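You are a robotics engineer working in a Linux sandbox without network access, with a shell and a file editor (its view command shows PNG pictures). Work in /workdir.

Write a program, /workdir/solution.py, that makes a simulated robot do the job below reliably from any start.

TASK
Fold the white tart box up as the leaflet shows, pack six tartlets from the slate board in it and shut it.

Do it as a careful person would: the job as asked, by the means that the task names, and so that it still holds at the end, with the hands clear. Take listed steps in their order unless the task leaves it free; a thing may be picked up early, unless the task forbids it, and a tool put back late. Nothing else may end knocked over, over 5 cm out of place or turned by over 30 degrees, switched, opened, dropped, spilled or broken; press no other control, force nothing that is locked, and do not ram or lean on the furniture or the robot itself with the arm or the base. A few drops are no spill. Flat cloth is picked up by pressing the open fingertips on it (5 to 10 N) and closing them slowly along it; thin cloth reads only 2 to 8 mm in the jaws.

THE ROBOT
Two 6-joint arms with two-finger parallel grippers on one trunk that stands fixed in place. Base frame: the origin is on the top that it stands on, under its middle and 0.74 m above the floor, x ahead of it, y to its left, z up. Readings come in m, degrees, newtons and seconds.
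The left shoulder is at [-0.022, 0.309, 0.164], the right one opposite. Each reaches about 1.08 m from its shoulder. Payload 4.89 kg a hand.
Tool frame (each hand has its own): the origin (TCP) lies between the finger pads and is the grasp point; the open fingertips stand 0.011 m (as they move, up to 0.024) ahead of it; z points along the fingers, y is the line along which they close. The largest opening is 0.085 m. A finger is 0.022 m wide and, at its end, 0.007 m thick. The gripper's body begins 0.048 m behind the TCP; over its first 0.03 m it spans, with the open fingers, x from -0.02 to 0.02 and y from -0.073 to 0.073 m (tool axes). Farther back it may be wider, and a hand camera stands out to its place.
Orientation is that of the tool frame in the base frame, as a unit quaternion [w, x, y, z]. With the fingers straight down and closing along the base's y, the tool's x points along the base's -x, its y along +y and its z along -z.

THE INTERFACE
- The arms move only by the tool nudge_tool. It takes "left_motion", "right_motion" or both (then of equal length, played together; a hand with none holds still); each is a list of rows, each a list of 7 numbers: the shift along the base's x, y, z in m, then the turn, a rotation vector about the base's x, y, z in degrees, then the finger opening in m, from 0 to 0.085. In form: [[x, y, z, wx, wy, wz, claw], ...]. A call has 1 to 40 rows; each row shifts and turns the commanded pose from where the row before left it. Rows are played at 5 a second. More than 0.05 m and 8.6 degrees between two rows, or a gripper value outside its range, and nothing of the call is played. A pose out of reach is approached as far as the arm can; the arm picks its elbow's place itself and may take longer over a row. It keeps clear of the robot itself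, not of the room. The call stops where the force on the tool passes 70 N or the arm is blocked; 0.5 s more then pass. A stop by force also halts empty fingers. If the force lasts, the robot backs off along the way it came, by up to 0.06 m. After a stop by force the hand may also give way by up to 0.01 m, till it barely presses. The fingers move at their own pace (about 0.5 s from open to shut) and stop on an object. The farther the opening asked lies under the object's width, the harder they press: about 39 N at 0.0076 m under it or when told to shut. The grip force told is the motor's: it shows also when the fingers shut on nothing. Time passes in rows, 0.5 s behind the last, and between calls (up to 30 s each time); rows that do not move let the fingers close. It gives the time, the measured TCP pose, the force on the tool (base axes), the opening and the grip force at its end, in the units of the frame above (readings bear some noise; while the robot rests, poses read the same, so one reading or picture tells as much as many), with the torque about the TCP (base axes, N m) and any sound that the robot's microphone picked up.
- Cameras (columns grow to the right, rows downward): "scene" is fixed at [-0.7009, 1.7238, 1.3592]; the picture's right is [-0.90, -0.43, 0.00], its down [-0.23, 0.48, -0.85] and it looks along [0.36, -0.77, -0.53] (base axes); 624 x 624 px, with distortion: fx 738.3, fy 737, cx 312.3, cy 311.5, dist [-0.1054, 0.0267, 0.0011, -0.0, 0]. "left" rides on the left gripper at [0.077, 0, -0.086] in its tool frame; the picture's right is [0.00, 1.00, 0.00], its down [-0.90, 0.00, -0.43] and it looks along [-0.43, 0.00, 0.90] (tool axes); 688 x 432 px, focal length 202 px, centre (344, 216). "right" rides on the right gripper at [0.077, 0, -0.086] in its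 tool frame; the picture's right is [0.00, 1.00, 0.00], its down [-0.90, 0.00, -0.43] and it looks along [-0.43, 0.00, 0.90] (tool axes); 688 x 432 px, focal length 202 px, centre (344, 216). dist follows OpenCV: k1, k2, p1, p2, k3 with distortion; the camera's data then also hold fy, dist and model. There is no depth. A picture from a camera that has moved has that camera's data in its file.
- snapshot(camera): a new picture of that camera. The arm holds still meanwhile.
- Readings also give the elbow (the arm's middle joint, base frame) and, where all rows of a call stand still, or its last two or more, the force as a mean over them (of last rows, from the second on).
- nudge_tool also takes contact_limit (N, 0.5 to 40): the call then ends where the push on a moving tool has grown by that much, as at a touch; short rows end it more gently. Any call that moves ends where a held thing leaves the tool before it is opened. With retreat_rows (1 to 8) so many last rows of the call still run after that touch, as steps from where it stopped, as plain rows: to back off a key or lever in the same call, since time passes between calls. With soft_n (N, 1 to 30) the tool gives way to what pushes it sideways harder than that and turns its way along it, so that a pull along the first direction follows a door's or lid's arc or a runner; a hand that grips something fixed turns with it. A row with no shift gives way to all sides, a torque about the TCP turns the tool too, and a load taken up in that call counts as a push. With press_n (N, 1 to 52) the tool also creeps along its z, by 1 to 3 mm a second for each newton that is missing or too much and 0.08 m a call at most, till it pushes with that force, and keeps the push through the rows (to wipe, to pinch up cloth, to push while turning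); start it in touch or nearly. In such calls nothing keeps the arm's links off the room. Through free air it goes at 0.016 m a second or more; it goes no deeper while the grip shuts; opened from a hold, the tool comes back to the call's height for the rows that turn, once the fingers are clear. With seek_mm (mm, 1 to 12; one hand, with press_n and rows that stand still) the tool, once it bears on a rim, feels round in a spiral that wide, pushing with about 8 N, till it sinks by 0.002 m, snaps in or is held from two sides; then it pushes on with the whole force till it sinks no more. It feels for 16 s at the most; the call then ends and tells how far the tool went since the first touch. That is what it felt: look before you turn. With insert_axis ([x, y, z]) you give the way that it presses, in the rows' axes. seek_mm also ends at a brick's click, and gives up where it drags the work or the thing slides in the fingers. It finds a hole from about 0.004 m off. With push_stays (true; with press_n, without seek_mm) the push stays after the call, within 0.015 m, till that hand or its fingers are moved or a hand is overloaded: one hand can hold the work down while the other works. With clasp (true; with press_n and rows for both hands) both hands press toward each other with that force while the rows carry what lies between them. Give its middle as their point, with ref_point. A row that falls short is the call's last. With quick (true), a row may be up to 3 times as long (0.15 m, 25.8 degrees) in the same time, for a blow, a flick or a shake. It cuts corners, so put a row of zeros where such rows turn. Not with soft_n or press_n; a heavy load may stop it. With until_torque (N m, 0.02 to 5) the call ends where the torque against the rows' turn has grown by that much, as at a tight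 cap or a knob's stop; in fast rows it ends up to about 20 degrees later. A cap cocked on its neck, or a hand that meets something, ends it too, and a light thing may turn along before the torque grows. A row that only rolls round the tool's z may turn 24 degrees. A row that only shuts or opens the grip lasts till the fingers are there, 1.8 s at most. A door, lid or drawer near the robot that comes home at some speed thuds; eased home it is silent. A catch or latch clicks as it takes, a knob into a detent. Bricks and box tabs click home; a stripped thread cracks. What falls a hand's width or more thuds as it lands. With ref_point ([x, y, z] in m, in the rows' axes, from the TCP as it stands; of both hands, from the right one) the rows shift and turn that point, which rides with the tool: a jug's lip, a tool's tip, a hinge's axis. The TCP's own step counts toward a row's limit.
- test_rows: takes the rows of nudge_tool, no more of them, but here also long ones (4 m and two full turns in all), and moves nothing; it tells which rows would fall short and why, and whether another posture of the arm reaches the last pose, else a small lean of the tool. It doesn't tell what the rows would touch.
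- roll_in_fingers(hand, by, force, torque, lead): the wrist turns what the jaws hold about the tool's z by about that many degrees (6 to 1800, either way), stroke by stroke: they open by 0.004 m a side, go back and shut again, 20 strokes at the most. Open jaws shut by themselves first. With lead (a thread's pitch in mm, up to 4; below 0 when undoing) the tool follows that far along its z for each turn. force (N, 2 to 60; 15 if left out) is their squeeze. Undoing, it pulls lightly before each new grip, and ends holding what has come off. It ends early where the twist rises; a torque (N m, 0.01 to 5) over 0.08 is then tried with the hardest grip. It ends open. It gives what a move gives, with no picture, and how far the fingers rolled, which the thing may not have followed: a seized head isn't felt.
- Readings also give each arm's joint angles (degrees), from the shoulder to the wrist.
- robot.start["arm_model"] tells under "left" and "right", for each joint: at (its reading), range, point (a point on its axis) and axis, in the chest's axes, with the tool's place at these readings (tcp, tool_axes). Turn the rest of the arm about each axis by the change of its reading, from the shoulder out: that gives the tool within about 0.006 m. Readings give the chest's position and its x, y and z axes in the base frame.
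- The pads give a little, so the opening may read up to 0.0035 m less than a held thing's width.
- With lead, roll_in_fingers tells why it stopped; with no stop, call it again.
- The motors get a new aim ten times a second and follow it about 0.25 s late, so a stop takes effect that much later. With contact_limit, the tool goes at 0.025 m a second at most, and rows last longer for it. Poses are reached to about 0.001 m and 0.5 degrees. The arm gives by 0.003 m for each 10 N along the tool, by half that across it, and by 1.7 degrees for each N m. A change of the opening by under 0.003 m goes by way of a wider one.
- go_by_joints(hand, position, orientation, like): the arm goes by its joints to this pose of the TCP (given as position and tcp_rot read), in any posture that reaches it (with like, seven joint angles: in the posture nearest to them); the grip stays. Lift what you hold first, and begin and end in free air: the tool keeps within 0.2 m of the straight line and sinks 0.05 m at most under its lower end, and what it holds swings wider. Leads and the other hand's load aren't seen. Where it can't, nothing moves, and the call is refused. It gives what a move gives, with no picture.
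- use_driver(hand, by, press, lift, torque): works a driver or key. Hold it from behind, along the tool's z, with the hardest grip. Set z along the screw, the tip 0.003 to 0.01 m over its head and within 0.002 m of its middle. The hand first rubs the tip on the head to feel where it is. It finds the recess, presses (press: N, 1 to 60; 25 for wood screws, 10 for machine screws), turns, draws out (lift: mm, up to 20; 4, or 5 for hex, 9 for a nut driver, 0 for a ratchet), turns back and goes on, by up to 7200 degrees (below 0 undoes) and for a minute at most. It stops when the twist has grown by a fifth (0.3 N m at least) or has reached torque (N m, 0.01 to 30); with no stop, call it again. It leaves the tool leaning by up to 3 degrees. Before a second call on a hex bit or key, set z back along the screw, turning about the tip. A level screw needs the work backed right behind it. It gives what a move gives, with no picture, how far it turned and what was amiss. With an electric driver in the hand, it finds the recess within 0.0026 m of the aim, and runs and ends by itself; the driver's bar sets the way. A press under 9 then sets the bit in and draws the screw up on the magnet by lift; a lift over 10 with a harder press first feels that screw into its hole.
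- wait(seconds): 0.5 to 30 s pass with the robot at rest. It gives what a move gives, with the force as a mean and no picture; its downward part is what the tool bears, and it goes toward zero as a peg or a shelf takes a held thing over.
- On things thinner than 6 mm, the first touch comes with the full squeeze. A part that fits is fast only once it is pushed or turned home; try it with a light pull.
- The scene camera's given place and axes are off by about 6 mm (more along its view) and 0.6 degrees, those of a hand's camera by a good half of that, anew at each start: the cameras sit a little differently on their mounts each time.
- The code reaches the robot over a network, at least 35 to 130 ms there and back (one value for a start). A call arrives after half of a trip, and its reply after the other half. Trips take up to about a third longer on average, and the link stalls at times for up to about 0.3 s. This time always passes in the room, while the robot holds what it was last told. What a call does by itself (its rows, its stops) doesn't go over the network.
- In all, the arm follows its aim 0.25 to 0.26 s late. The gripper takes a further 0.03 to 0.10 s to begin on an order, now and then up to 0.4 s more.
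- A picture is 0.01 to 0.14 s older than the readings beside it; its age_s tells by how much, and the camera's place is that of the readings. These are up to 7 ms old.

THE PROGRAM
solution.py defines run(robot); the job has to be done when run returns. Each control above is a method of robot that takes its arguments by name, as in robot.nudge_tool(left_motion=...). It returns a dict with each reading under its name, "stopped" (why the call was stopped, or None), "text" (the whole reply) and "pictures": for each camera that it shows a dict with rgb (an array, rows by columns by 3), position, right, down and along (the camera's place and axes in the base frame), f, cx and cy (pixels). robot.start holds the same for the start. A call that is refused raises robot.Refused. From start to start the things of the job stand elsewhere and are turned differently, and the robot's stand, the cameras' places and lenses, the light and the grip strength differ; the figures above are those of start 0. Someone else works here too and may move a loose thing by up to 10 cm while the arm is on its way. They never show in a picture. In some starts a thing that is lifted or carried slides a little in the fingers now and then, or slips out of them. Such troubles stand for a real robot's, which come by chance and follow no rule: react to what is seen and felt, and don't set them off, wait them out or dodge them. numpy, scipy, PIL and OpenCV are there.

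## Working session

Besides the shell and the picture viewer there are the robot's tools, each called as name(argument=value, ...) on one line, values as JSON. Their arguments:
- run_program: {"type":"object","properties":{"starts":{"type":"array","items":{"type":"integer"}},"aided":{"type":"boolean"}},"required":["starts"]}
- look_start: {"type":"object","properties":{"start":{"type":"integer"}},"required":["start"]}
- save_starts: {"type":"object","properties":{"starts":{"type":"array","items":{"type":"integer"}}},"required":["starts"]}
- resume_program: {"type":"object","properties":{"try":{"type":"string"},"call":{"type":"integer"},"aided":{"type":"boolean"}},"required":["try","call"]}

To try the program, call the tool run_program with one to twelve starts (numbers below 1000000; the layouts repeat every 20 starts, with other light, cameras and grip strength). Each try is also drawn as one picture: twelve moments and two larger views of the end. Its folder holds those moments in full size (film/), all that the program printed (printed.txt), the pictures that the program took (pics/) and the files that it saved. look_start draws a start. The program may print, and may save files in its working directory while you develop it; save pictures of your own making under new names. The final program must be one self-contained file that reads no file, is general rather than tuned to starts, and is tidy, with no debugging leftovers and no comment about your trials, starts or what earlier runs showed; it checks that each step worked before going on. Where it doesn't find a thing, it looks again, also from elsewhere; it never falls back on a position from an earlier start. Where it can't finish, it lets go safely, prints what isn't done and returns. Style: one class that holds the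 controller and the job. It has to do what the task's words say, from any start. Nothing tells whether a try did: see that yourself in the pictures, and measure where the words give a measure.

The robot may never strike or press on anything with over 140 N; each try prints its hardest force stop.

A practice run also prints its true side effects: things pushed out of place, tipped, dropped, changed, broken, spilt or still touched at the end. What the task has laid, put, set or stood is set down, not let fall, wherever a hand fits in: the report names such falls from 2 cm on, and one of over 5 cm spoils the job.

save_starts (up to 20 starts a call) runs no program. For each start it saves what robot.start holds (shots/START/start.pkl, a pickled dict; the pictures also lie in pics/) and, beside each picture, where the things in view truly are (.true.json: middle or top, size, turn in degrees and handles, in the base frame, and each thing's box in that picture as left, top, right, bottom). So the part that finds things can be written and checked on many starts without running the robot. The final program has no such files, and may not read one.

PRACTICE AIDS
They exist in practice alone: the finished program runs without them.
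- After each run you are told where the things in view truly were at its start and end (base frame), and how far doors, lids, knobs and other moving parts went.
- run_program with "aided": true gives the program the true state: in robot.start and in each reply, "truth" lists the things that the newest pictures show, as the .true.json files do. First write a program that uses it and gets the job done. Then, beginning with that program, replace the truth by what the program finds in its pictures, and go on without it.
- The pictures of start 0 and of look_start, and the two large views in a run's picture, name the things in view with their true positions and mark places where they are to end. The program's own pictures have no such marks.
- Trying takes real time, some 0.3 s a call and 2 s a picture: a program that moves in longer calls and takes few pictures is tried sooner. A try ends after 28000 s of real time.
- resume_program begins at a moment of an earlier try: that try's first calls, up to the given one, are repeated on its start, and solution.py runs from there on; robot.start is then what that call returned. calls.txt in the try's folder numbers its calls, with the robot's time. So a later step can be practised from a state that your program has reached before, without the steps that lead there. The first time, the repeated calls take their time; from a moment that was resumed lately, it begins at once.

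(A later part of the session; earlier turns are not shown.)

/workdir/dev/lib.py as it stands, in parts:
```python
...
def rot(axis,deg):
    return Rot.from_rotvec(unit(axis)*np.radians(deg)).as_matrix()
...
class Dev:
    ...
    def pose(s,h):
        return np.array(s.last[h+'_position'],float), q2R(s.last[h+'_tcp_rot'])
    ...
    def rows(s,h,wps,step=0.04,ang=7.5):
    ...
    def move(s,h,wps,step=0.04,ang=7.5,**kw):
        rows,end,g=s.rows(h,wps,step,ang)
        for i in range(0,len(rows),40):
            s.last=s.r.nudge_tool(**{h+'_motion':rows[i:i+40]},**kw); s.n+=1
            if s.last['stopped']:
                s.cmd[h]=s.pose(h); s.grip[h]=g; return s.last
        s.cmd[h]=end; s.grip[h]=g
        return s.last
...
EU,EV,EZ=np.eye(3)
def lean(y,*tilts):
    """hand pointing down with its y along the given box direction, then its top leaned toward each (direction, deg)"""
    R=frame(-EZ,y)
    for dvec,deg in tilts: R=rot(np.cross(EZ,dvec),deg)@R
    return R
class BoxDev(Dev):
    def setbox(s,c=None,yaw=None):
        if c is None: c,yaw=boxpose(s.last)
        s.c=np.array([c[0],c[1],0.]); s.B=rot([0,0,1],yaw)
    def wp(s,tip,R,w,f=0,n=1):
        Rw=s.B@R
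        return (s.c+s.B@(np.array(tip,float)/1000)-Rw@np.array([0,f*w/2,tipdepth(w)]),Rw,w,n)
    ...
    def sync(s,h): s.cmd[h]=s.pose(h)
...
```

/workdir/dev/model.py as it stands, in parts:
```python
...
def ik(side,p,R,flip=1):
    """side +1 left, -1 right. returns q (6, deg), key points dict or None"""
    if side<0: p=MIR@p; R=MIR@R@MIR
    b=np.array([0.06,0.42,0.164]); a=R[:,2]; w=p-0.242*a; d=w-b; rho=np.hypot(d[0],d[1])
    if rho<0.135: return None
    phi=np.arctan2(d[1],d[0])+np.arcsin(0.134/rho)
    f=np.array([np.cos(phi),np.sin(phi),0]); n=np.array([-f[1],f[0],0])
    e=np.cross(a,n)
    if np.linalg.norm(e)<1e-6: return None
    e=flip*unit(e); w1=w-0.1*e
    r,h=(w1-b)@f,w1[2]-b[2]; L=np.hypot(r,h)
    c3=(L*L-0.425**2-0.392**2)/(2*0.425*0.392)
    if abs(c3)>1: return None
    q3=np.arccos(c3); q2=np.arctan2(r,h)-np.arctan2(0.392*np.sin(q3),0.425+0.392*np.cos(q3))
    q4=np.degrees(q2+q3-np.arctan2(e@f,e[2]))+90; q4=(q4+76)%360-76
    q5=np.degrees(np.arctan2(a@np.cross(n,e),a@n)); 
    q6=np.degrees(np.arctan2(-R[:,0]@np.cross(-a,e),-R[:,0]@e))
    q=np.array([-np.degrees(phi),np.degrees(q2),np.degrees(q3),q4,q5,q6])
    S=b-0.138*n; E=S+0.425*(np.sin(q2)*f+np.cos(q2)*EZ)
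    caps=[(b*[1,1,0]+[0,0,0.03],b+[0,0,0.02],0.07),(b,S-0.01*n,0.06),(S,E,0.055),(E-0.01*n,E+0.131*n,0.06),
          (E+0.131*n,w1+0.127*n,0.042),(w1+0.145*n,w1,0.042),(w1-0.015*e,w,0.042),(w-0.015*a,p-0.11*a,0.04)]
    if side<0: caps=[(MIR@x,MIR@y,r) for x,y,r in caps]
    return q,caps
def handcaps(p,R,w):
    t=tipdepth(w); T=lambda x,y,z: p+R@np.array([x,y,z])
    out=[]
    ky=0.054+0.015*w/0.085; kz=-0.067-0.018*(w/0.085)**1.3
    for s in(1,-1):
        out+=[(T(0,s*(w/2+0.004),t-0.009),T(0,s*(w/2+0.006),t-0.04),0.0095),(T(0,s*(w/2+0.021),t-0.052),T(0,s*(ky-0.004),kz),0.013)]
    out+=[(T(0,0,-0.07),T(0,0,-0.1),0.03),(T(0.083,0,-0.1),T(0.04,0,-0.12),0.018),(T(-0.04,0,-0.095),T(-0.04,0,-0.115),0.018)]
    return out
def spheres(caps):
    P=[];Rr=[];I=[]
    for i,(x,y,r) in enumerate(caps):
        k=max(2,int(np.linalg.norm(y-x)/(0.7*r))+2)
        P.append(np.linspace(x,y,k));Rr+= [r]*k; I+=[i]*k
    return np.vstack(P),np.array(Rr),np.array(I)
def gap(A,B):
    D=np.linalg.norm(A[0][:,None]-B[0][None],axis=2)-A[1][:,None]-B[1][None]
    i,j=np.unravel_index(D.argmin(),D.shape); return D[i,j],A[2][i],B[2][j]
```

```bash
cd /workdir; for r in 010 011 012 013; do echo == $r; cut -c1-190 runs/${r}_*/printed.txt | head -32; echo; done
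```

```text
== 010
5:hold [  0.3 -34.7   7. ] F [-3.3 -2.6 20.7] w 0.0001 BW=0 FW=0 IW=-0 LF=0 LS=0 RB=0 RF=0 RS=0 WT=-0 [0.188, 0.134, 0.002] 9.0 0 
[] t=12.8 stopped=None
    left [0.3186, 0.2492, 0.1532] F [0.0, 0.0, -0.4] w 0.0853 gf 0.0 q [7.8, -25.3, 0.0, 138.3, 113.0, 90.0, 7.8]
    right [0.195, 0.0886, 0.0287] F [-3.9, -3.6, 25.8] w 0.0001 gf 34.5 q [51.7, 19.0, 0.0, 133.9, 170.9, 71.9, 135.7]
9:edge [158.5  19.9   0.5] F [ 0.6 -0.4 -0.4] w 0.0401 RS=0 [0.188, 0.134, 0.002] 9.0 0 stopped in row 3 (left hand): the force on the tool changed by as much
10:lift [134.1  18.6  39.1] F [-0.5  0.2  0.1] w 0.0401 RS=0 [0.188, 0.134, 0.002] 9.0 0 
11:back [151.2  20.2   8.8] F [-0.1 -0.2 -0.1] w 0.0401 RS=0 [0.188, 0.134, 0.002] 9.0 0 
12:up [114.6  19.3  33.5] F [-0.2 -0.1 -0.1] w 0.0401 RS=0 [0.188, 0.134, 0.002] 9.0 0 
13:push 90 [107.9  19.7  34.1] F [-0.4 -0.   0. ] w 0.0401 RS=0 [0.188, 0.134, 0.002] 9.0 0 
14:  release [129.1  19.1  33.8] F [ 0.  -0.   0.3] w 0.0401 RS=0 [0.188, 0.134, 0.002] 9.0 0 
15:push 105 [100.1  17.7  33.9] F [ 0.1 -0.3  0. ] w 0.0401 RS=0 [0.188, 0.134, 0.002] 9.0 0 
16:  release [130.   18.4  33.9] F [0.  0.  0.1] w 0.0401 RS=0 [0.188, 0.134, 0.002] 9.0 0 
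17:push 115 [94.3 18.4 30.5] F [-0.2 -0.2  0. ] w 0.0401 RS=0 [0.189, 0.134, 0.002] 9.0 0 
18:  release [130.3  18.6  32. ] F [ 0.1 -0.1 -0.1] w 0.0401 RS=0 [0.189, 0.134, 0.002] 9.0 0 
19:push 122 [90.4 19.5 29.8] F [ 0. -0.  0.] w 0.0401 RS=0 [0.189, 0.134, 0.002] 9.0 0 
20:  release [129.3  17.4  32.9] F [0.5 0.1 0.2] w 0.0401 RS=0 [0.189, 0.134, 0.002] 9.0 0 

== 011
(0, 0, -0.01) [-1.   0.  -0.7]; (0, 0, -0.01) [ 1.1 -0.2  0.4]; (0, 0, -0.001) [-0.1 -0.2  0.5]; (0, 0, -0.001) [ 0.  -0.2  0.5]; (0, 0, 0.001) [0.1 0.4 0.9]; (0, 0, 0.001) [ 0.1  0.4 -0.1];
16:down [160.1  19.6   0.7] F [1.9 0.3 1.4] w 0.0399 RS=0 [0.188, 0.134, 0.002] 9.0 0 
17:edge [143.3  23.1   3. ] F [ 1.2 -0.2  2.8] w 0.0405 RS=0 [0.188, 0.134, 0.002] 9.0 0 
18:lift [124.9  22.5  31.1] F [-0.2  0.1  0. ] w 0.04 RS=0 [0.188, 0.134, 0.002] 9.0 0 
19:back [151.2  22.8  10.7] F [-0.   0.4 -0.1] w 0.04 RS=0 [0.188, 0.134, 0.002] 9.0 0 
20:up [113.   21.9  32.9] F [ 0.3  0.2 -0.4] w 0.04 RS=0 [0.188, 0.134, 0.002] 9.0 0 
21:push 90 [106.8  22.6  35.3] F [-0.2  0.2  0.2] w 0.04 RS=0 [0.188, 0.134, 0.002] 9.0 0 
22:  release [128.5  22.6  33.5] F [ 0.1 -0.2  0.1] w 0.04 RS=0 [0.188, 0.134, 0.002] 9.0 0 
23:push 105 [97.5 22.2 33.2] F [0.1 0.1 0.2] w 0.04 RS=0 [0.188, 0.134, 0.002] 9.0 0 
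24:  release [128.6  21.   33.7] F [ 0.5  0.4 -0.3] w 0.04 RS=0 [0.188, 0.134, 0.002] 9.0 0 
25:push 115 [91.9 22.3 32.7] F [ 0.1 -0.  -0.1] w 0.04 RS=0 [0.188, 0.134, 0.002] 9.0 0 
26:  release [128.3  23.1  33. ] F [ 0.2 -0.1  0.2] w 0.04 RS=0 [0.188, 0.134, 0.002] 9.0 0 
27:push 122 [89.1 23.8 30.1] F [-0.1 -0.1 -0.3] w 0.04 RS=0 [0.188, 0.134, 0.002] 9.0 0 
28:  release [127.4  21.   33.7] F [ 0.2 -0.  -0.1] w 0.04 RS=0 [0.188, 0.134, 0.002] 9.0 0 

== 012
2:edge [150.3  19.2   0.5] F [ 6.6 -0.7  3.9] w 0.0406 RS=0 [0.188, 0.134, 0.002] 9.0 0 
3:lift [131.   22.2  33.1] F [-0.2 -0.  -0.2] w 0.04 RS=12 [0.186, 0.134, 0.002] 9.0 0 
4:back [152.4  20.    8. ] F [ 0.1 -0.1 -0.2] w 0.04 RS=12 [0.186, 0.134, 0.002] 9.0 0 
5:up [115.7  19.4  32.7] F [6.2 1.1 5.2] w 0.0401 RS=75 [0.186, 0.134, 0.002] 9.0 0 
6:push 90 [110.3  19.8  33.3] F [ 3.7 -1.6  1. ] w 0.0401 RS=81 [0.186, 0.134, 0.002] 9.0 0 
7:  release [129.   20.3  30.7] F [ 1.1  0.  -0.6] w 0.04 RS=56 [0.186, 0.134, 0.002] 9.0 0 
8:push 105 [99.7 19.8 33.8] F [ 4.4 -0.3  0.9] w 0.0404 RS=99 [0.186, 0.134, 0.002] 9.0 0 
9:  release [130.   18.7  30.6] F [ 0.7 -0.2 -0.1] w 0.0401 RS=55 [0.186, 0.134, 0.002] 9.0 0 
10:push 115 [94.2 20.1 31.8] F [ 4.   0.5 -1.6] w 0.0403 RS=108 [0.186, 0.134, 0.002] 9.0 0 
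11:  release [130.7  21.   29.8] F [ 0.3 -0.3  0. ] w 0.0402 RS=55 [0.186, 0.134, 0.002] 9.0 0 
12:push 122 [90.8 18.8 27.9] F [ 4.9 -0.4 -0.4] w 0.0404 RS=117 [0.186, 0.134, 0.002] 9.0 0 
13:  release [128.3  21.   31.2] F [0.2 0.  0.3] w 0.04 RS=60 [0.186, 0.134, 0.002] 9.0 0 

== 013
2:push 120 [100.2  27.1  30.2] F [ 3.4 -0.8  0.6] w 0.0004 RS=114 [0.186, 0.134, 0.002] 9.0 0 
3:  release [150.5  26.9  24.7] F [ 0.3 -0.1 -0.2] w 0.0004 RS=63 [0.186, 0.134, 0.002] 9.0 0 
4:push 120 [99.5 26.3 28.7] F [ 3.6 -0.2 -0.2] w 0.0004 RS=116 [0.186, 0.134, 0.002] 9.0 0 
5:  release [150.7  26.2  25. ] F [ 0.3 -0.  -0.3] w 0.0004 RS=65 [0.186, 0.134, 0.002] 9.0 0 
6:push 120 [99.6 26.1 29.7] F [ 3.1 -0.9  0.5] w 0.0004 RS=116 [0.186, 0.135, 0.002] 9.0 0 
6:  held 10 [99.5 26.3 29.8] F [ 3.  -0.9  0.6] w 0.0004 RS=116 [0.186, 0.135, 0.002] 9.0 0 
7:  release [152.1  25.1  24.2] F [ 0.5 -0.   0. ] w 0.0004 RS=68 [0.186, 0.135, 0.002] 9.0 0 
8:push 120 [99.  26.6 29.9] F [3.2 1.1 0.3] w 0.0004 RS=116 [0.186, 0.135, 0.002] 9.0 0 
8:  held 30 [98.9 26.5 30.1] F [2.9 0.9 0.4] w 0.0004 RS=116 [0.186, 0.135, 0.002] 9.0 0 
9:  release [148.4  26.1  25.7] F [ 0.2  0.3 -0.2] w 0.0004 RS=68 [0.186, 0.135, 0.002] 9.0 0 
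10:push 140 [91.8 28.  23.7] F [ 4.9 -0.5  1.1] w 0.0004 RS=133 [0.186, 0.135, 0.002] 10.0 0 
11:  release [150.3  28.3  24.7] F [ 0.3 -0.1  0.1] w 0.0004 RS=73 [0.186, 0.135, 0.002] 10.0 0 
12:push 160 [86.9 27.4 19.5] F [ 5.2 -2.3 20.4] w 0.0004 RS=144 [0.186, 0.135, 0.001] 10.0 0 
13:  release [147.4  28.2  25.9] F [ 0.5 -0.1  0.4] w 0.0004 RS=79 [0.186, 0.135, 0.002] 10.0 0 
14:push 170 [84.6 28.  17.5] F [ 7.8 -0.9 26. ] w 0.0004 RS=150 [0.186, 0.135, 0.001] 10.0 0 
15:  release [148.9  31.3  25.6] F [0.  0.3 0.2] w 0.0004 RS=84 [0.186, 0.135, 0.002] 10.0 0 
16:push 180 [83.1 28.7 12.8] F [ 0.1 -1.5 36.9] w 0.0004 RS=161 [0.186, 0.135, 0.001] 10.0 0 
17:  release [149.3  28.2  25.2] F [ 0.7 -0.2 -0.3] w 0.0004 RS=90 [0.186, 0.135, 0.002] 10.0 0 
17:  later [149.3  28.2  25.2] F [-0. -0.  0.] w 0.0004 RS=90 [0.186, 0.135, 0.002] 10.0 0 
```

```bash
cd /workdir; cat > solution.py <<'E'
import sys,os
sys.path.insert(0,'/workdir/dev')
from lib import *
def run(robot):
    d=BoxDev(robot); 
    p=d.cmd['left'][0]; d.move('left',[([p[0],p[1],0.36],None,None),([0.35,0.35,0.36],None,None)])
    d.setbox((0.1885,0.134),8.7)
    h='right'
    def box():
        r=robot.snapshot(camera='right'); b=[t for t in r['truth'] if t['name']=='white tart box'][0]; return np.array([*b['centre'][:2],b['yaw']])
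    R=lean(EU*-1) if False else lean(EV)
    d.move(h,[([0.3,-0.2,0.36],None,None),d.wp((0,0,200),R,0.085),d.wp((0,0,30),R,0.085)])
    b0=box(); print(b0)
    for w,N,Rr,dv in[(0.085,2,R,(0,1)),(0.085,5,R,(0,-1)),(0.085,12,R,(0,1)),(0.085,35,R,(0,-1)),(0.0,5,R,(0,1)),(0.0,20,R,(0,-1)),(0.085,10,lean(EV,(EU,25)),(1,0)),(0.085,10,lean(EV,(EU,25)),(-1,0))]:
        d.move(h,[d.wp((0,0,10),Rr,w,n=3)])
        d.move(h,[d.wp((0,0,-5),Rr,w,n=8)],contact_limit=2.5)
        d.move(h,[(None,None,w,4)],press_n=N,insert_axis=[0,0,-1]); d.sync(h)
        p0=d.pose(h)[0]
        d.move(h,[(p0+d.B@np.array([*dv,0])*0.04,None,w,10)],press_n=N,insert_axis=[0,0,-1]); d.sync(h)
        F=d.last[h+'_ft_force']; p1=d.pose(h)[0]
        d.move(h,[(p1+[0,0,0.02],None,w,2)])
        b=box(); print(w,N,dv,'hand',np.round((p1-p0)*1000,1),'F',F,'box',np.round((b-b0)*[1000,1000,1],1)); b0=b
    # twist
    for N in(3,15):
        d.move(h,[d.wp((0,0,10),R,0.085,n=3)])
        d.move(h,[d.wp((0,0,-5),R,0.085,n=8)],contact_limit=2.5)
        d.move(h,[(None,None,0.085,4)],press_n=N,insert_axis=[0,0,-1]); d.sync(h)
        d.move(h,[(None,rot(EZ,-15)@d.cmd[h][1],0.085,10)],press_n=N,insert_axis=[0,0,-1]); d.sync(h)
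        T=d.last[h+'_wrist_torque']; d.move(h,[(d.cmd[h][0]+[0,0,0.02],None,0.085,2)])
        b=box(); print('twist',N,T,np.round((b-b0)*[1000,1000,1],1)); b0=b
    # finger on bare table
    d.move(h,[d.wp((100,-200,30),R,0,n=3),d.wp((160,-200,8),R,0,n=3)])
    d.move(h,[d.wp((160,-200,-5),R,0,n=8)],contact_limit=2.5)
    d.move(h,[(None,None,0,4)],press_n=15,insert_axis=[0,0,-1]); d.sync(h)
    d.move(h,[(d.cmd[h][0]+[0.02,0,0],None,0,5)],press_n=15,insert_axis=[0,0,-1]); print('table',d.last[h+'_ft_force'])
    d.sync(h); d.move(h,[(d.cmd[h][0]+[0,0,0.1],None,0,2)])
E
```

```text
(no output)
```

run_program(starts=[11], aided=true)

```text
start 11: the program ran to its end; ended at 97 s after 68 calls; force stops 1, the hardest at 70 N; side effects: none; picture: runs/015_start11/film.png
truly, at the start (base frame, m): white tart box middle [0.188, 0.133, 0.002], turned 9.0 degrees; white tart box inside top [0.188, 0.135, 0.003], turned 9.0 degrees; tartlet middle [0.079, -0.169, 0.021], turned -139.0 degrees; tartlet middle [0.121, -0.235, 0.021], turned 127.0 degrees; tartlet middle [0.23, -0.257, 0.021], turned 80.0 degrees; tartlet middle [0.188, -0.192, 0.021], turned 174.0 degrees; tartlet middle [0.146, -0.126, 0.021], turned -92.0 degrees; tart box leaflet middle [0.506, 0.109, 0.133], turned -94.0 degrees; white tart box right front ear middle [0.332, 0.047, 0.002], turned to -0.0 degrees (shut 90.0, open 0.0); white tart box inner wall middle [0.212, -0.02, 0.002], turned to 0.0 degrees (shut 90.0, open 0.0); white tart box wall top middle [0.208, 0.005, 0.002], turned to -0.0 degrees (shut 90.0, open 0.0); white tart box right side middle [0.316, 0.153, 0.002], turned to 0.0 degrees (shut 90.0, open 0.0); white tart box front wall middle [0.204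, 0.03, 0.002], turned to -0.0 degrees (shut 90.0, open 0.0); slate board middle [0.154, -0.213, 0.006], turned 33.0 degrees
truly, at the end (base frame, m): white tart box middle [0.201, 0.132, 0.002], turned 9.0 degrees; tartlet middle [0.163, -0.3, 0.021], turned 33.0 degrees; white tart box inside top [0.2, 0.134, 0.003], turned 9.0 degrees; tartlet middle [0.079, -0.169, 0.021], turned -139.0 degrees; tartlet middle [0.121, -0.235, 0.021], turned 127.0 degrees; tartlet middle [0.23, -0.257, 0.021], turned 80.0 degrees; tartlet middle [0.188, -0.192, 0.021], turned 174.0 degrees; tartlet middle [0.146, -0.126, 0.021], turned -92.0 degrees; white tart box right front ear middle [0.345, 0.046, 0.002], turned to 0.4 degrees (shut 90.0, open 0.0); tart box leaflet middle [0.511, 0.11, 0.133], turned -92.0 degrees; white tart box inner wall middle [0.225, -0.022, 0.002], turned to -0.0 degrees (shut 90.0, open 0.0); white tart box wall top middle [0.221, 0.003, 0.002], turned to -0.0 degrees (shut 90.0, open 0.0); white tart box front wall middle [0.217, 0.029, 0.002], turned to 0.2 degrees (shut 90.0, open 0.0); white tart box right side middle [0.328, 0.152, 0.002], turned to 0.4 degrees (shut 90.0, open 0.0); slate board middle [0.154, -0.213, 0.006], turned 33.0 degrees; white tart box right back ear middle [0.312, 0.254, 0.002], turned to 0.4 degrees (shut 90.0, open 0.0)
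truly, parts that move: white tart box right front ear turns from 90 (shut) to 0 (open) degrees: -0 at the start, -0 to 0.4 on the way, 0.4 at the end; white tart box inner wall turns from 90 (shut) to 0 (open) degrees: 0 at the start, 0 to 0 on the way, -0 at the end; white tart box wall top turns from 90 (shut) to 0 (open) degrees: -0 at the start, -0 to -0 on the way, -0 at the end; white tart box right side turns from 90 (shut) to 0 (open) degrees: 0 at the start, 0 to 0.4 on the way, 0.4 at the end; white tart box front wall turns from 90 (shut) to 0 (open) degrees: -0 at the start, -0 to 0.5 on the way, 0.2 at the end; white tart box right lid wing turns from 90 (shut) to 0 (open) degrees: 0 at the start, 0 to 0 on the way, 0 at the end; white tart box right back ear turns from 90 (shut) to 0 (open) degrees: 0 at the start, 0 to 0.4 on the way, 0.4 at the end; white tart box lid turns from 90 (shut) to 0 (open) degrees: 0 at the start, 0 to 0 on the way, -0 at the end
[0.188 0.133 9.   ]
0.085 2 (0, 1) hand [-6.3 39.4  0.3] F [0.3, 0.2, 0.1] box [-1. 10. -1.]
0.085 5 (0, -1) hand [  6.3 -40.1   0. ] F [-0.9, 1.5, 4.8] box [  4. -22.   0.]
0.085 12 (0, 1) hand [-5.1 38.9 -0.5] F [1.1, -6.1, 12.1] box [-2. 21.  0.]
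0.085 35 (0, -1) hand [  3.9 -12.6   0.7] F [0.0, -0.9, 4.3] box [ 2. -5.  0.]
0.0 5 (0, 1) hand [-5.6 39.6  0. ] F [-0.1, -1.8, 4.0] box [-1. 18.  0.]
0.0 20 (0, -1) hand [  6.2 -35.6   0. ] F [-2.5, 6.8, 19.4] box [  5. -23.   0.]
0.085 10 (1, 0) hand [36.9  7.   0.7] F [0.1, 0.5, 2.4] box [35. 10.  1.]
0.085 10 (-1, 0) hand [-38.5  -6.   -1. ] F [3.9, 1.2, 8.4] box [-34.  -6.  -1.]
twist 3 [-0.01, 0.04, 0.09] [0. 0. 0.]
twist 15 [-0.1, 0.0, 0.35] [0. 0. 0.]
table [-8.2, -0.3, 13.0]
```

```bash
cd /workdir; grep -n -i "stop" runs/015_start11/calls.txt | cut -c1-220 | grep -v "changed by" | head; sed -n 20,27p runs/015_start11/calls.txt | cut -c1-200; cat > solution.py <<'E'
import sys,os
sys.path.insert(0,'/workdir/dev')
from lib import *
def run(robot):
    d=BoxDev(robot); 
    p=d.cmd['left'][0]; d.move('left',[([p[0],p[1],0.36],None,None),([0.35,0.35,0.36],None,None)])
    d.setbox((0.1885,0.134),8.7)
    h='right'
    def box():
        r=robot.snapshot(camera='right'); b=[t for t in r['truth'] if t['name']=='white tart box'][0]; return np.array([*b['centre'][:2],b['yaw']])
    R=lean(EV); L=lean(EV,(-EV,20)); M=lean(EU*-1,(-EV,20)); K=lean(EU*-1,(-EV,5))
    d.move(h,[([0.3,-0.2,0.36],None,None),d.wp((0,0,200),R,0.085),d.wp((0,0,30),R,0.085)])
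    b0=box(); print(b0)
    for nm,w,N,Rr,at,dv,n,tw in[('up x',0.085,10,R,(0,0),(-1,0),10,0),('up x fast',0.085,10,R,(0,0),(1,0),2,0),('L',0.0,10,L,(0,0),(0,1),10,0),('L',0.0,10,L,(0,0),(-1,0),10,0),
        ('M',0.085,10,M,(0,0),(0,-1),10,0),('M',0.085,10,M,(0,0),(1,0),10,0),('K',0.085,10,K,(0,0),(0,1),10,0),('K',0.085,10,K,(0,0),(-1,0),10,0),('M tw',0.085,6,M,(0,0),(0,0),10,-15),
        ('M front',0.085,3,M,(0,-150),(1,0),10,0),('M front',0.085,8,M,(0,-150),(-1,0),10,0),('M front tw',0.085,5,M,(0,-150),(-1,0),10,-9)]:
        d.setbox(b0[:2],b0[2])
        f=0
        d.move(h,[d.wp((*at,25),Rr,w,n=3),d.wp((*at,10),Rr,w,n=1)])
        d.move(h,[d.wp((*at,-5),Rr,w,n=8)],contact_limit=2.5)
        d.move(h,[(None,None,w,4)],press_n=N,insert_axis=[0,0,-1]); d.sync(h)
        p0=d.pose(h)[0]
        d.move(h,[(p0+d.B@np.array([*dv,0])*0.04,rot(EZ,tw)@d.cmd[h][1],w,n)],press_n=N,insert_axis=[0,0,-1]); d.sync(h)
        F=d.last[h+'_ft_force']; p1=d.pose(h)[0]; st=d.last['stopped']
        d.move(h,[(p1+[0,0,0.02],None,w,2)])
        b=box(); print(nm,w,N,dv,'hand',np.round((p1-p0)*1000,1),'F',F,'box',np.round((b-b0)*[1000,1000,1],1),st); b0=b
E
```

```text
20 33.4 s nudge_tool
21 33.5 s snapshot
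22 34.7 s nudge_tool
23 36.1 s nudge_tool
24 37.5 s nudge_tool
25 39.3 s nudge_tool
26 40.3 s nudge_tool
27 40.4 s snapshot
```

run_program(starts=[11], aided=true)

```text
start 11: the program ran to its end; ended at 106 s after 75 calls; force stops 0; side effects: none; picture: runs/016_start11/film.png
truly, at the start (base frame, m): white tart box middle [0.188, 0.133, 0.002], turned 9.0 degrees; white tart box inside top [0.188, 0.135, 0.003], turned 9.0 degrees; tartlet middle [0.079, -0.169, 0.021], turned -139.0 degrees; tartlet middle [0.121, -0.235, 0.021], turned 127.0 degrees; tartlet middle [0.23, -0.257, 0.021], turned 80.0 degrees; tartlet middle [0.188, -0.192, 0.021], turned 174.0 degrees; tartlet middle [0.146, -0.126, 0.021], turned -92.0 degrees; tart box leaflet middle [0.506, 0.109, 0.133], turned -94.0 degrees; white tart box right front ear middle [0.332, 0.047, 0.002], turned to -0.0 degrees (shut 90.0, open 0.0); white tart box inner wall middle [0.212, -0.02, 0.002], turned to 0.0 degrees (shut 90.0, open 0.0); white tart box wall top middle [0.208, 0.005, 0.002], turned to -0.0 degrees (shut 90.0, open 0.0); white tart box right side middle [0.316, 0.153, 0.002], turned to 0.0 degrees (shut 90.0, open 0.0); white tart box front wall middle [0.204, 0.03, 0.002], turned to -0.0 degrees (shut 90.0, open 0.0); slate board middle [0.154, -0.213, 0.006], turned 33.0 degrees
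truly, at the end (base frame, m): white tart box middle [0.132, 0.171, 0.002], turned 3.0 degrees; tartlet middle [0.163, -0.3, 0.021], turned 33.0 degrees; white tart box inside top [0.132, 0.172, 0.003], turned 3.0 degrees; tartlet middle [0.079, -0.169, 0.021], turned -139.0 degrees; tartlet middle [0.146, -0.126, 0.021], turned -92.0 degrees; white tart box inner wall middle [0.142, 0.015, 0.002], turned to 0.0 degrees (shut 90.0, open 0.0); white tart box wall top middle [0.14, 0.041, 0.002], turned to -0.0 degrees (shut 90.0, open 0.0); white tart box front wall middle [0.139, 0.066, 0.002], turned to -0.0 degrees (shut 90.0, open 0.0); white tart box left front ear middle [0.01, 0.056, 0.002], turned to 0.0 degrees (shut 90.0, open 0.0); white tart box right front ear middle [0.267, 0.072, 0.002], turned to 0.0 degrees (shut 90.0, open 0.0); white tart box left side middle [0.003, 0.163, 0.002], turned to 0.3 degrees (shut 90.0, open 0.0); white tart box right side middle [0.261, 0.178, 0.002], turned to 0.2 degrees (shut 90.0, open 0.0); slate board middle [0.154, -0.213, 0.006], turned 33.0 degrees; white tart box back wall middle [0.126, 0.275, 0.002], turned to -0.0 degrees (shut 90.0, open 0.0); white tart box left back ear middle [-0.003, 0.266, 0.002], turned to 0.3 degrees (shut 90.0, open 0.0); white tart box right back ear middle [0.255, 0.282, 0.002], turned to 0.3 degrees (shut 90.0, open 0.0)
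truly, parts that move: white tart box right front ear turns from 90 (shut) to 0 (open) degrees: -0 at the start, -0 to -0 on the way, 0 at the end; white tart box inner wall turns from 90 (shut) to 0 (open) degrees: 0 at the start, 0 to 0.1 on the way, 0 at the end; white tart box wall top turns from 90 (shut) to 0 (open) degrees: -0 at the start, -0.1 to -0 on the way, -0 at the end; white tart box right side turns from 90 (shut) to 0 (open) degrees: 0 at the start, 0 to 0.2 on the way, 0.2 at the end; white tart box front wall turns from 90 (shut) to 0 (open) degrees: -0 at the start, -0 to 0.3 on the way, -0 at the end; white tart box right lid wing turns from 90 (shut) to 0 (open) degrees: 0 at the start, 0 to 0 on the way, 0 at the end; white tart box right back ear turns from 90 (shut) to 0 (open) degrees: 0 at the start, 0 to 0.3 on the way, 0.3 at the end; white tart box lid turns from 90 (shut) to 0 (open) degrees: 0 at the start, 0 to 0 on the way, 0 at the end
[0.188 0.133 9.   ]
up x 0.085 10 (-1, 0) hand [-38.1  -5.4  -0.6] F [2.4, 0.2, 6.7] box [-35.  -4.  -1.] None
up x fast 0.085 10 (1, 0) hand [39.3  5.8 -1.1] F [-3.2, -1.0, 7.3] box [28.  4.  1.] None
L 0.0 10 (0, 1) hand [-5.2 38.9 -0.1] F [0.4, -4.7, 11.1] box [-3. 36. -1.] None
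L 0.0 10 (-1, 0) hand [-37.9  -5.7   0.1] F [5.1, -0.3, 11.0] box [-26.  -1.   0.] None
M 0.085 10 (0, -1) hand [  6.2 -38.4   0.1] F [-0.3, 3.5, 8.7] box [  6. -30.   0.] None
M 0.085 10 (1, 0) hand [38.1  6.  -0.7] F [-3.7, -0.8, 9.4] box [25.  7.  2.] None
K 0.085 10 (0, 1) hand [-6.9 38.7 -2.9] F [0.3, -3.9, 9.6] box [-5. 30. -1.] None
K 0.085 10 (-1, 0) hand [-39.   -5.9  -0.5] F [3.0, 0.7, 7.9] box [-25.  -2.  -1.] None
M tw 0.085 6 (0, 0) hand [0.1 0.1 0. ] F [0.4, -1.8, 4.7] box [ 0.  0. -1.] None
M front 0.085 3 (1, 0) hand [39.7  4.8  0.4] F [-0.3, 0.1, 0.3] box [10.  3.  2.] None
M front 0.085 8 (-1, 0) hand [-37.6  -5.6  -0.4] F [3.3, -0.2, 6.1] box [-20.  -2.  -2.] None
M front tw 0.085 5 (-1, 0) hand [-33.   -4.1   0. ] F [1.4, -0.4, 3.6] box [-11.  -3.  -4.] None
```

```bash
cd /workdir; sed -i 's/q5=np.degrees(np.arctan2(a@np.cross(n,e),a@n)); /q5=180-np.degrees(np.arctan2(a@np.cross(n,e),a@n)); q5=(q5+180)%360-180/' dev/model.py; cat > solution.py <<'E'
import sys,os
sys.path.insert(0,'/workdir/dev')
from lib import *
def run(robot):
    d=Dev(robot); out=[]; rng=np.random.default_rng(1)
    for h in('left','right'):
        p=d.cmd[h][0]; d.move(h,[([p[0],p[1],0.38],None,None)])
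    def probe(h,n,gen):
        for k in range(n):
            p,R=gen(); rows,_,_=d.rows(h,[(p,R,None,39)])
            r=robot.test_rows(**{h+'_motion':rows[:40]})
            out.append(dict(h=h,start=d.cmd[h],end=(p,R),n=len(rows),w=d.grip[h],other=d.cmd['left' if h=='right' else 'right'],ow=d.grip['left' if h=='right' else 'right'],text=r['text'],pan=d.last.get('head pan, tilt')))
    def rl(R0,m):
        a=rng.uniform(0,6.28); return rot([np.cos(a),np.sin(a),0],rng.uniform(0,m))@rot(EZ,rng.uniform(-25,25))@R0
    d.move('right',[([0.35,-0.35,0.38],None,0)])
    for y in(EV,-EU,EU):
        R0=lean(y); d.move('left',[([0.22,0.12,0.36],None,0),([0.22,0.12,0.3],R0,0),([0.2,0.12,0.12],R0,0)])
        probe('left',14,lambda:(np.array([rng.uniform(-0.05,0.15),rng.uniform(0.3,0.36),0.04]),rl(R0,30)))
        probe('left',8,lambda:(np.array([rng.uniform(-0.04,0.02),rng.uniform(-0.02,0.06),0.04]),rl(R0,20)))
        d.move('left',[([0.22,0.12,0.3],lean(EV),0)])
    d.move('left',[([0.2,0.2,0.12],lean(EU),0)])
    for y in(EV,-EU):
        R0=lean(y); d.move('right',[([0.22,-0.1,0.36],R0,0),([0.2,-0.06,0.12],R0,0)])
        probe('right',12,lambda:(np.array([rng.uniform(0.14,0.26),0.19,rng.uniform(0.05,0.12)]),rl(R0,25)))
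        probe('right',10,lambda:(np.array([rng.uniform(-0.04,0.02),rng.uniform(-0.02,0.08),0.04]),rl(R0,20)))
    pickle.dump(out,open('probe.pkl','wb'))
    print(out[0]['text']); print(out[15]['text']); print(out[70]['text']); print(d.last['text'][-300:])
E
```

```text
(no output)
```

run_program(starts=[17])

```text
start 17: the program ran to its end; ended at 47 s after 122 calls; force stops 0; side effects: none; picture: runs/017_start17/film.png
truly, at the start (base frame, m): white tart box middle [0.075, 0.191, 0.002], turned 6.0 degrees; white tart box inside top [0.075, 0.192, 0.003], turned 6.0 degrees; tartlet middle [0.193, -0.184, 0.021], turned 59.0 degrees; tartlet middle [0.182, -0.105, 0.021], turned 12.0 degrees; tartlet middle [0.271, -0.172, 0.021], turned 153.0 degrees; tartlet middle [0.105, -0.116, 0.021], turned -82.0 degrees; tartlet middle [0.259, -0.093, 0.021], turned 106.0 degrees; tart box leaflet middle [0.514, 0.126, 0.133], turned -88.0 degrees
truly, at the end (base frame, m): white tart box middle [0.075, 0.191, 0.002], turned 6.0 degrees; tartlet middle [0.116, -0.195, 0.021], turned -35.0 degrees; white tart box inside top [0.075, 0.192, 0.003], turned 6.0 degrees; tartlet middle [0.193, -0.184, 0.021], turned 59.0 degrees; tartlet middle [0.182, -0.105, 0.021], turned 12.0 degrees; tartlet middle [0.271, -0.172, 0.021], turned 153.0 degrees; tartlet middle [0.105, -0.116, 0.021], turned -82.0 degrees; tartlet middle [0.259, -0.093, 0.021], turned 106.0 degrees; white tart box right side middle [0.204, 0.204, 0.002], turned to 0.0 degrees (shut 90.0, open 0.0); slate board middle [0.188, -0.144, 0.006], turned -82.0 degrees; white tart box right front ear middle [0.215, 0.098, 0.002], turned to -0.0 degrees (shut 90.0, open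 0.0); white tart box right back ear middle [0.193, 0.307, 0.002], turned to 0.0 degrees (shut 90.0, open 0.0); white tart box inner wall middle [0.092, 0.036, 0.002], turned to 0.0 degrees (shut 90.0, open 0.0); white tart box front wall middle [0.086, 0.087, 0.002], turned to -0.0 degrees (shut 90.0, open 0.0); white tart box wall top middle [0.089, 0.061, 0.002], turned to -0.0 degrees (shut 90.0, open 0.0); white tart box back wall middle [0.065, 0.294, 0.002], turned to -0.0 degrees (shut 90.0, open 0.0)
truly, parts that move: white tart box right front ear turns from 90 (shut) to 0 (open) degrees: -0 at the start, -0 to -0 on the way, -0 at the end; white tart box right side turns from 90 (shut) to 0 (open) degrees: 0 at the start, 0 to 0 on the way, 0 at the end; white tart box front wall turns from 90 (shut) to 0 (open) degrees: -0 at the start, -0 to -0 on the way, -0 at the end; white tart box wall top turns from 90 (shut) to 0 (open) degrees: -0 at the start, -0 to -0 on the way, -0 at the end; white tart box inner wall turns from 90 (shut) to 0 (open) degrees: 0 at the start, 0 to 0 on the way, 0 at the end; white tart box back wall turns from 90 (shut) to 0 (open) degrees: -0 at the start, -0 to -0 on the way, -0 at the end; white tart box left front ear turns from 90 (shut) to 0 (open) degrees: -0 at the start, -0 to -0 on the way, -0 at the end; white tart box left side turns from 90 (shut) to 0 (open) degrees: 0 at the start, 0 to 0 on the way, 0 at the end
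left hand would fall short: row 20, 21, 22, 23, 24, 25, 26, 27, 28, 29, 30, 31, 32, 33, 34, 35, 36, 37, 38, 39 (row 20: the arm would meet the robot's body; short by 0.004 m and 0.0 degrees; no clear posture reaches the last pose from here)
left hand would fall short: row 28, 29, 30, 31, 32, 33, 34, 35, 36, 37, 38, 39 (row 28: the arm would meet the robot's body; short by 0.007 m and 1.0 degrees; no clear posture reaches the last pose from here)
right hand would fall short: row 26, 27, 28, 29, 30, 31, 32, 33, 34, 35, 36, 37, 38, 39 (row 26: the arm would meet the other arm; short by 0.005 m and 0.0 degrees; no clear posture reaches the last pose from here; it does with the tool turned by [29.0, -8.0, 2.0] degrees about the base axes)
.0
right_gripper_force: 31.9
right_joint angles: [48.7, -8.1, 0.0, 132.8, 124.6, 90.0, -41.3]
right_elbow: [0.0136, -0.4601, 0.5848]
right joints allow a turn about the tool's z of: [210.0, -130.0]
chest position: [0.0, -0.0001, 0.1642]
chest axes: [[1.0, 0.0, 0.0], [0.0, 1.0, 0.0], [0.0, 0.0, 1.0]]
```

```bash
cd /workdir; cat > /tmp/p.py <<'E'
import sys,re; sys.path.insert(0,'/workdir/dev')
from model import *
out=pickle.load(open('runs/017_start17/probe.pkl','rb'))
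for o in out:
    m=re.search(r'\(row (\d+): ([^;]*); short by ([\d.]+)',o['text'])
    k=int(m.group(1)) if m else o['n']
    t=(k-0.5 if m else k)/o['n']; p0,R0=o['start']; p1,R1=o['end']
    p=p0+(p1-p0)*t; R=Rot.from_rotvec(Rot.from_matrix(R1@R0.T).as_rotvec()*t).as_matrix()@R0
    s=1 if o['h']=='left' else -1
    res=ik(s,p,R)
    if res is None: print(o['h'],'noik',m and m.group(2)); continue
    q,caps=res; hc=handcaps(p,R,o['w'])
    own=gap(spheres(caps[5:]+hc),spheres(caps[:3]))
    oc=ik(-s,*o['other'])[1]+handcaps(*o['other'],o['ow'])
    oth=gap(spheres(caps+hc),spheres(oc))
    S=spheres(caps[2:]+hc); rr=np.hypot(S[0][:,0],S[0][:,1])-S[1]; i=rr.argmin()
    print(o['h'][0],(m.group(2)[-14:] if m else 'ok').ljust(14),np.round(p*1000).astype(int),'q3 %d'%q[2],'own %d %d %d'%(own[0]*1000,own[1]+5,own[2]),'oth %d %d %d'%(oth[0]*1000,oth[1],oth[2]),'mast %d c%d z%d'%(rr[i]*1000,S[2][i]+2,S[0][i,2]*1000))
E
python3 /tmp/p.py | awk '{ $1=$1; print }' | cut -c1-100
```

```text
l e robot's body [126 239 80] q3 151 own 24 13 1 oth 384 11 1 mast 211 c11 z138
l e robot's body [139 205 90] q3 155 own 13 13 1 oth 367 11 1 mast 197 c11 z162
l e robot's body [155 215 84] q3 153 own 14 13 1 oth 380 11 1 mast 223 c11 z155
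l e robot's body [124 209 82] q3 156 own 18 13 1 oth 366 11 1 mast 189 c11 z151
l e robot's body [158 203 86] q3 157 own 12 13 1 oth 378 11 1 mast 208 c13 z190
l e robot's body [142 237 76] q3 156 own 11 13 1 oth 396 11 1 mast 210 c13 z179
l e robot's body [138 199 86] q3 159 own 20 5 0 oth 362 11 1 mast 192 c11 z158
l e robot's body [168 207 82] q3 157 own 18 13 1 oth 372 11 1 mast 214 c11 z153
l e robot's body [145 224 84] q3 157 own 15 13 1 oth 384 11 1 mast 208 c13 z182
l e robot's body [122 231 78] q3 158 own 14 13 1 oth 385 11 1 mast 203 c13 z174
l e robot's body [143 234 80] q3 151 own 19 13 1 oth 386 11 1 mast 221 c11 z143
l e robot's body [ 41 277 66] q3 158 own 20 9 1 oth 393 7 2 mast 187 c7 z310
l e robot's body [117 196 86] q3 158 own 22 5 0 oth 357 11 1 mast 179 c11 z158
l e robot's body [123 197 88] q3 158 own 22 5 0 oth 359 11 1 mast 179 c13 z179
l e robot's body [43 51 66] q3 136 own 157 6 2 oth 201 7 2 mast 0 c6 z306
l e robot's body [32 59 64] q3 133 own 171 6 2 oth 183 7 2 mast -24 c7 z315
l e robot's body [79 47 72] q3 138 own 146 6 2 oth 202 11 1 mast 15 c13 z168
l e robot's body [33 68 64] q3 140 own 139 6 2 oth 226 11 1 mast 23 c11 z128
l e robot's body [60 31 64] q3 137 own 154 6 2 oth 190 11 1 mast 22 c13 z178
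l e robot's body [65 37 70] q3 140 own 140 6 2 oth 197 11 1 mast 18 c13 z176
l e robot's body [74 54 70] q3 136 own 157 6 2 oth 203 11 1 mast 15 c13 z165
l e robot's body [45 52 64] q3 136 own 159 6 2 oth 206 11 1 mast 36 c13 z185
l e robot's body [ 91 222 76] q3 154 own 26 9 1 oth 338 13 1 mast 165 c13 z171
l e robot's body [105 206 86] q3 156 own 27 9 1 oth 335 13 1 mast 157 c13 z195
l e robot's body [137 229 82] q3 158 own 26 5 0 oth 347 13 1 mast 176 c13 z182
l e robot's body [ 98 228 74] q3 156 own 28 9 1 oth 340 13 1 mast 155 c13 z172
l e robot's body [ 58 282 59] q3 157 own 18 14 1 oth 374 13 1 mast 169 c13 z131
l e robot's body [133 267 66] q3 158 own 22 5 0 oth 363 13 1 mast 186 c13 z145
l e robot's body [ 77 230 78] q3 157 own 25 9 1 oth 344 13 1 mast 148 c13 z177
l e robot's body [149 229 76] q3 159 own 20 5 0 oth 343 13 1 mast 169 c13 z170
l e robot's body [166 243 72] q3 154 own 21 9 1 oth 376 13 1 mast 227 c13 z179
l e robot's body [138 235 72] q3 158 own 23 9 1 oth 361 13 1 mast 205 c13 z175
l e robot's body [132 215 88] q3 158 own 21 5 0 oth 342 13 1 mast 169 c13 z195
l e robot's body [ 87 243 72] q3 158 own 24 5 0 oth 354 13 1 mast 170 c13 z167
l e robot's body [151 221 80] q3 158 own 23 5 0 oth 344 13 1 mast 181 c13 z184
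l e robot's body [137 197 86] q3 158 own 22 5 0 oth 338 13 1 mast 171 c13 z201
l e robot's body [52 41 59] q3 135 own 160 6 2 oth 159 13 1 mast 44 c9 z136
l e robot's body [-8 64 45] q3 143 own 120 6 2 oth 190 13 1 mast 9 c13 z145
l e robot's body [50 50 57] q3 145 own 109 6 2 oth 189 13 1 mast 24 c13 z170
l e robot's body [50 42 64] q3 139 own 141 6 2 oth 168 13 1 mast 23 c13 z180
l the shoulder) [60 46 66] q3 138 own 150 6 2 oth 161 13 1 mast 4 c6 z305
l e robot's body [47 48 57] q3 141 own 132 6 2 oth 173 13 1 mast 41 c13 z166
l e robot's body [16 71 57] q3 150 own 78 6 2 oth 219 13 1 mast -2 c13 z172
l e robot's body [62 27 66] q3 133 own 174 6 2 oth 136 13 1 mast 17 c9 z138
l e robot's body [ 96 232 82] q3 154 own 25 11 1 oth 384 14 1 mast 194 c14 z194
l e robot's body [136 238 72] q3 158 own 27 11 1 oth 397 14 1 mast 219 c14 z186
l e robot's body [116 204 88] q3 157 own 12 13 1 oth 382 14 1 mast 206 c14 z187
l e robot's body [145 253 72] q3 159 own 21 5 0 oth 382 7 2 mast 182 c7 z317
l e robot's body [ 64 241 72] q3 155 own 20 13 1 oth 380 6 2 mast 179 c14 z179
l e robot's body [ 66 254 66] q3 155 own 6 13 1 oth 379 7 2 mast 183 c6 z299
l e robot's body [139 206 82] q3 157 own 28 11 1 oth 382 14 1 mast 211 c14 z182
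l e robot's body [ 87 238 68] q3 157 own 15 13 1 oth 389 14 1 mast 193 c14 z179
l e robot's body [121 237 80] q3 157 own 14 13 1 oth 396 14 1 mast 216 c14 z175
l e robot's body [ 8 270 55] q3 155 own 4 13 1 oth 359 7 2 mast 151 c7 z299
l e robot's body [105 206 86] q3 155 own 27 11 1 oth 375 14 1 mast 195 c14 z183
l e robot's body [ 95 226 84] q3 157 own 27 11 1 oth 386 14 1 mast 189 c14 z179
l e robot's body [130 203 84] q3 158 own 23 5 0 oth 370 14 1 mast 186 c14 z180
l e robot's body [144 263 70] q3 158 own 25 5 0 oth 397 7 2 mast 203 c7 z320
l e robot's body [61 37 72] q3 129 own 191 6 2 oth 170 7 2 mast 13 c11 z140
l e robot's body [57 32 57] q3 137 own 152 6 2 oth 195 14 1 mast 19 c6 z299
l e robot's body [42 52 64] q3 144 own 114 6 2 oth 226 14 1 mast 25 c14 z162
l e robot's body [24 66 51] q3 152 own 67 6 2 oth 259 14 1 mast 37 c14 z153
l e robot's body [42 50 62] q3 141 own 130 6 2 oth 218 14 1 mast 19 c14 z178
l e robot's body [47 47 53] q3 140 own 137 6 2 oth 214 14 1 mast 17 c14 z168
l e robot's body [51 36 68] q3 137 own 153 6 2 oth 197 14 1 mast 20 c6 z309
l e robot's body [33 57 64] q3 139 own 140 6 2 oth 223 14 1 mast 11 c14 z178
r the other arm [178 142 96] q3 108 own 260 6 2 oth -18 7 14 mast 72 c6 z329
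r ok [239 190 102] q3 102 own 272 6 2 oth -18 13 14 mast 140 c3 z554
r the other arm [171 129 100] q3 108 own 259 6 2 oth -18 7 14 mast 95 c6 z342
r the other arm [202 103 96] q3 109 own 258 6 2 oth -9 7 14 mast 102 c6 z343
r the other arm [183 103 116] q3 107 own 262 6 2 oth -7 7 14 mast 88 c6 z365
r the other arm [199 103 91] q3 109 own 258 6 2 oth -11 7 14 mast 83 c6 z335
r the other arm [234 155 63] q3 112 own 252 6 2 oth -30 7 14 mast 81 c6 z266
r the other arm [212 97 83] q3 107 own 262 6 2 oth -8 7 14 mast 125 c6 z337
r the other arm [189 129 103] q3 107 own 262 6 2 oth -23 7 14 mast 118 c6 z346
r the other arm [191 187 59] q3 113 own 251 6 2 oth -31 7 14 mast 86 c6 z257
r ok [183 190 116] q3 107 own 264 6 2 oth -21 12 11 mast 32 c6 z304
r the other arm [198 110 91] q3 109 own 258 6 2 oth -14 7 14 mast 93 c6 z334
r e robot's body [78 0 74] q3 124 own 209 6 2 oth 104 7 7 mast 3 c13 z181
r e robot's body [95 -2 82] q3 129 own 190 6 2 oth 129 7 14 mast -2 c13 z182
r e robot's body [99 15 76] q3 128 own 196 6 2 oth 117 14 14 mast -2 c13 z172
r e robot's body [ 92 -26 82] q3 132 own 178 6 2 oth 149 7 14 mast -1 c13 z179
r e robot's body [ 95 -27 74] q3 135 own 163 6 2 oth 152 9 14 mast -1 c13 z173
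r e robot's body [110 -5 88] q3 131 own 180 6 2 oth 127 9 14 mast 0 c13 z177
r e robot's body [ 85 -12 74] q3 127 own 197 6 2 oth 123 7 14 mast -4 c13 z177
r e robot's body [ 85 -24 76] q3 131 own 183 6 2 oth 141 7 14 mast -9 c13 z179
r e robot's body [ 88 -19 80] q3 128 own 196 6 2 oth 131 7 14 mast -4 c13 z182
r e robot's body [92 7 78] q3 130 own 185 6 2 oth 128 7 14 mast -3 c13 z179
r the other arm [168 123 97] q3 108 own 261 6 2 oth -10 7 14 mast 77 c6 z342
r ok [207 190 80] q3 114 own 250 6 2 oth -40 14 12 mast 76 c6 z263
r the other arm [167 148 115] q3 108 own 260 6 2 oth -28 7 14 mast 121 c6 z346
r the other arm [188 123 97] q3 109 own 259 6 2 oth -31 14 14 mast 94 c6 z339
r ok [226 190 78] q3 85 own 280 6 2 oth -31 7 9 mast 98 c3 z518
r the other arm [220 136 118] q3 108 own 262 6 2 oth -31 7 14 mast 76 c6 z339
r the other arm [221 84 91] q3 109 own 257 6 2 oth -8 14 14 mast 95 c6 z336
r the other arm [246 174 114] q3 101 own 274 6 2 oth -11 7 7 mast 149 c3 z559
r the other arm [236 129 89] q3 106 own 265 6 2 oth -10 7 14 mast 138 c6 z331
r the other arm [229 155 61] q3 105 own 267 6 2 oth -19 14 9 mast 135 c3 z551
r the other arm [187 136 114] q3 106 own 265 6 2 oth -26 7 14 mast 131 c6 z356
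r ok [252 190 111] q3 100 own 275 6 2 oth -9 12 9 mast 140 c3 z553
r e robot's body [ 54 -31 66] q3 139 own 142 6 2 oth 166 14 14 mast 16 c9 z140
r e robot's body [ 72 -22 74] q3 135 own 163 6 2 oth 157 14 14 mast 9 c9 z137
r e robot's body [ 74 -18 74] q3 134 own 170 6 2 oth 159 14 14 mast 17 c9 z137
r e robot's body [75 18 72] q3 129 own 191 6 2 oth 133 14 11 mast 4 c6 z312
r e robot's body [67 20 70] q3 131 own 181 6 2 oth 131 14 14 mast 13 c9 z139
r e robot's body [71 0 72] q3 128 own 195 6 2 oth 135 7 14 mast 8 c9 z139
r e robot's body [73 -2 74] q3 132 own 179 6 2 oth 141 14 14 mast 8 c9 z139
r e robot's body [66 40 62] q3 127 own 200 6 2 oth 122 14 11 mast 9 c6 z302
r e robot's body [80 25 68] q3 127 own 200 6 2 oth 129 14 11 mast -6 c6 z306
r e robot's body [66 18 68] q3 127 own 199 6 2 oth 126 14 11 mast 11 c6 z312
```

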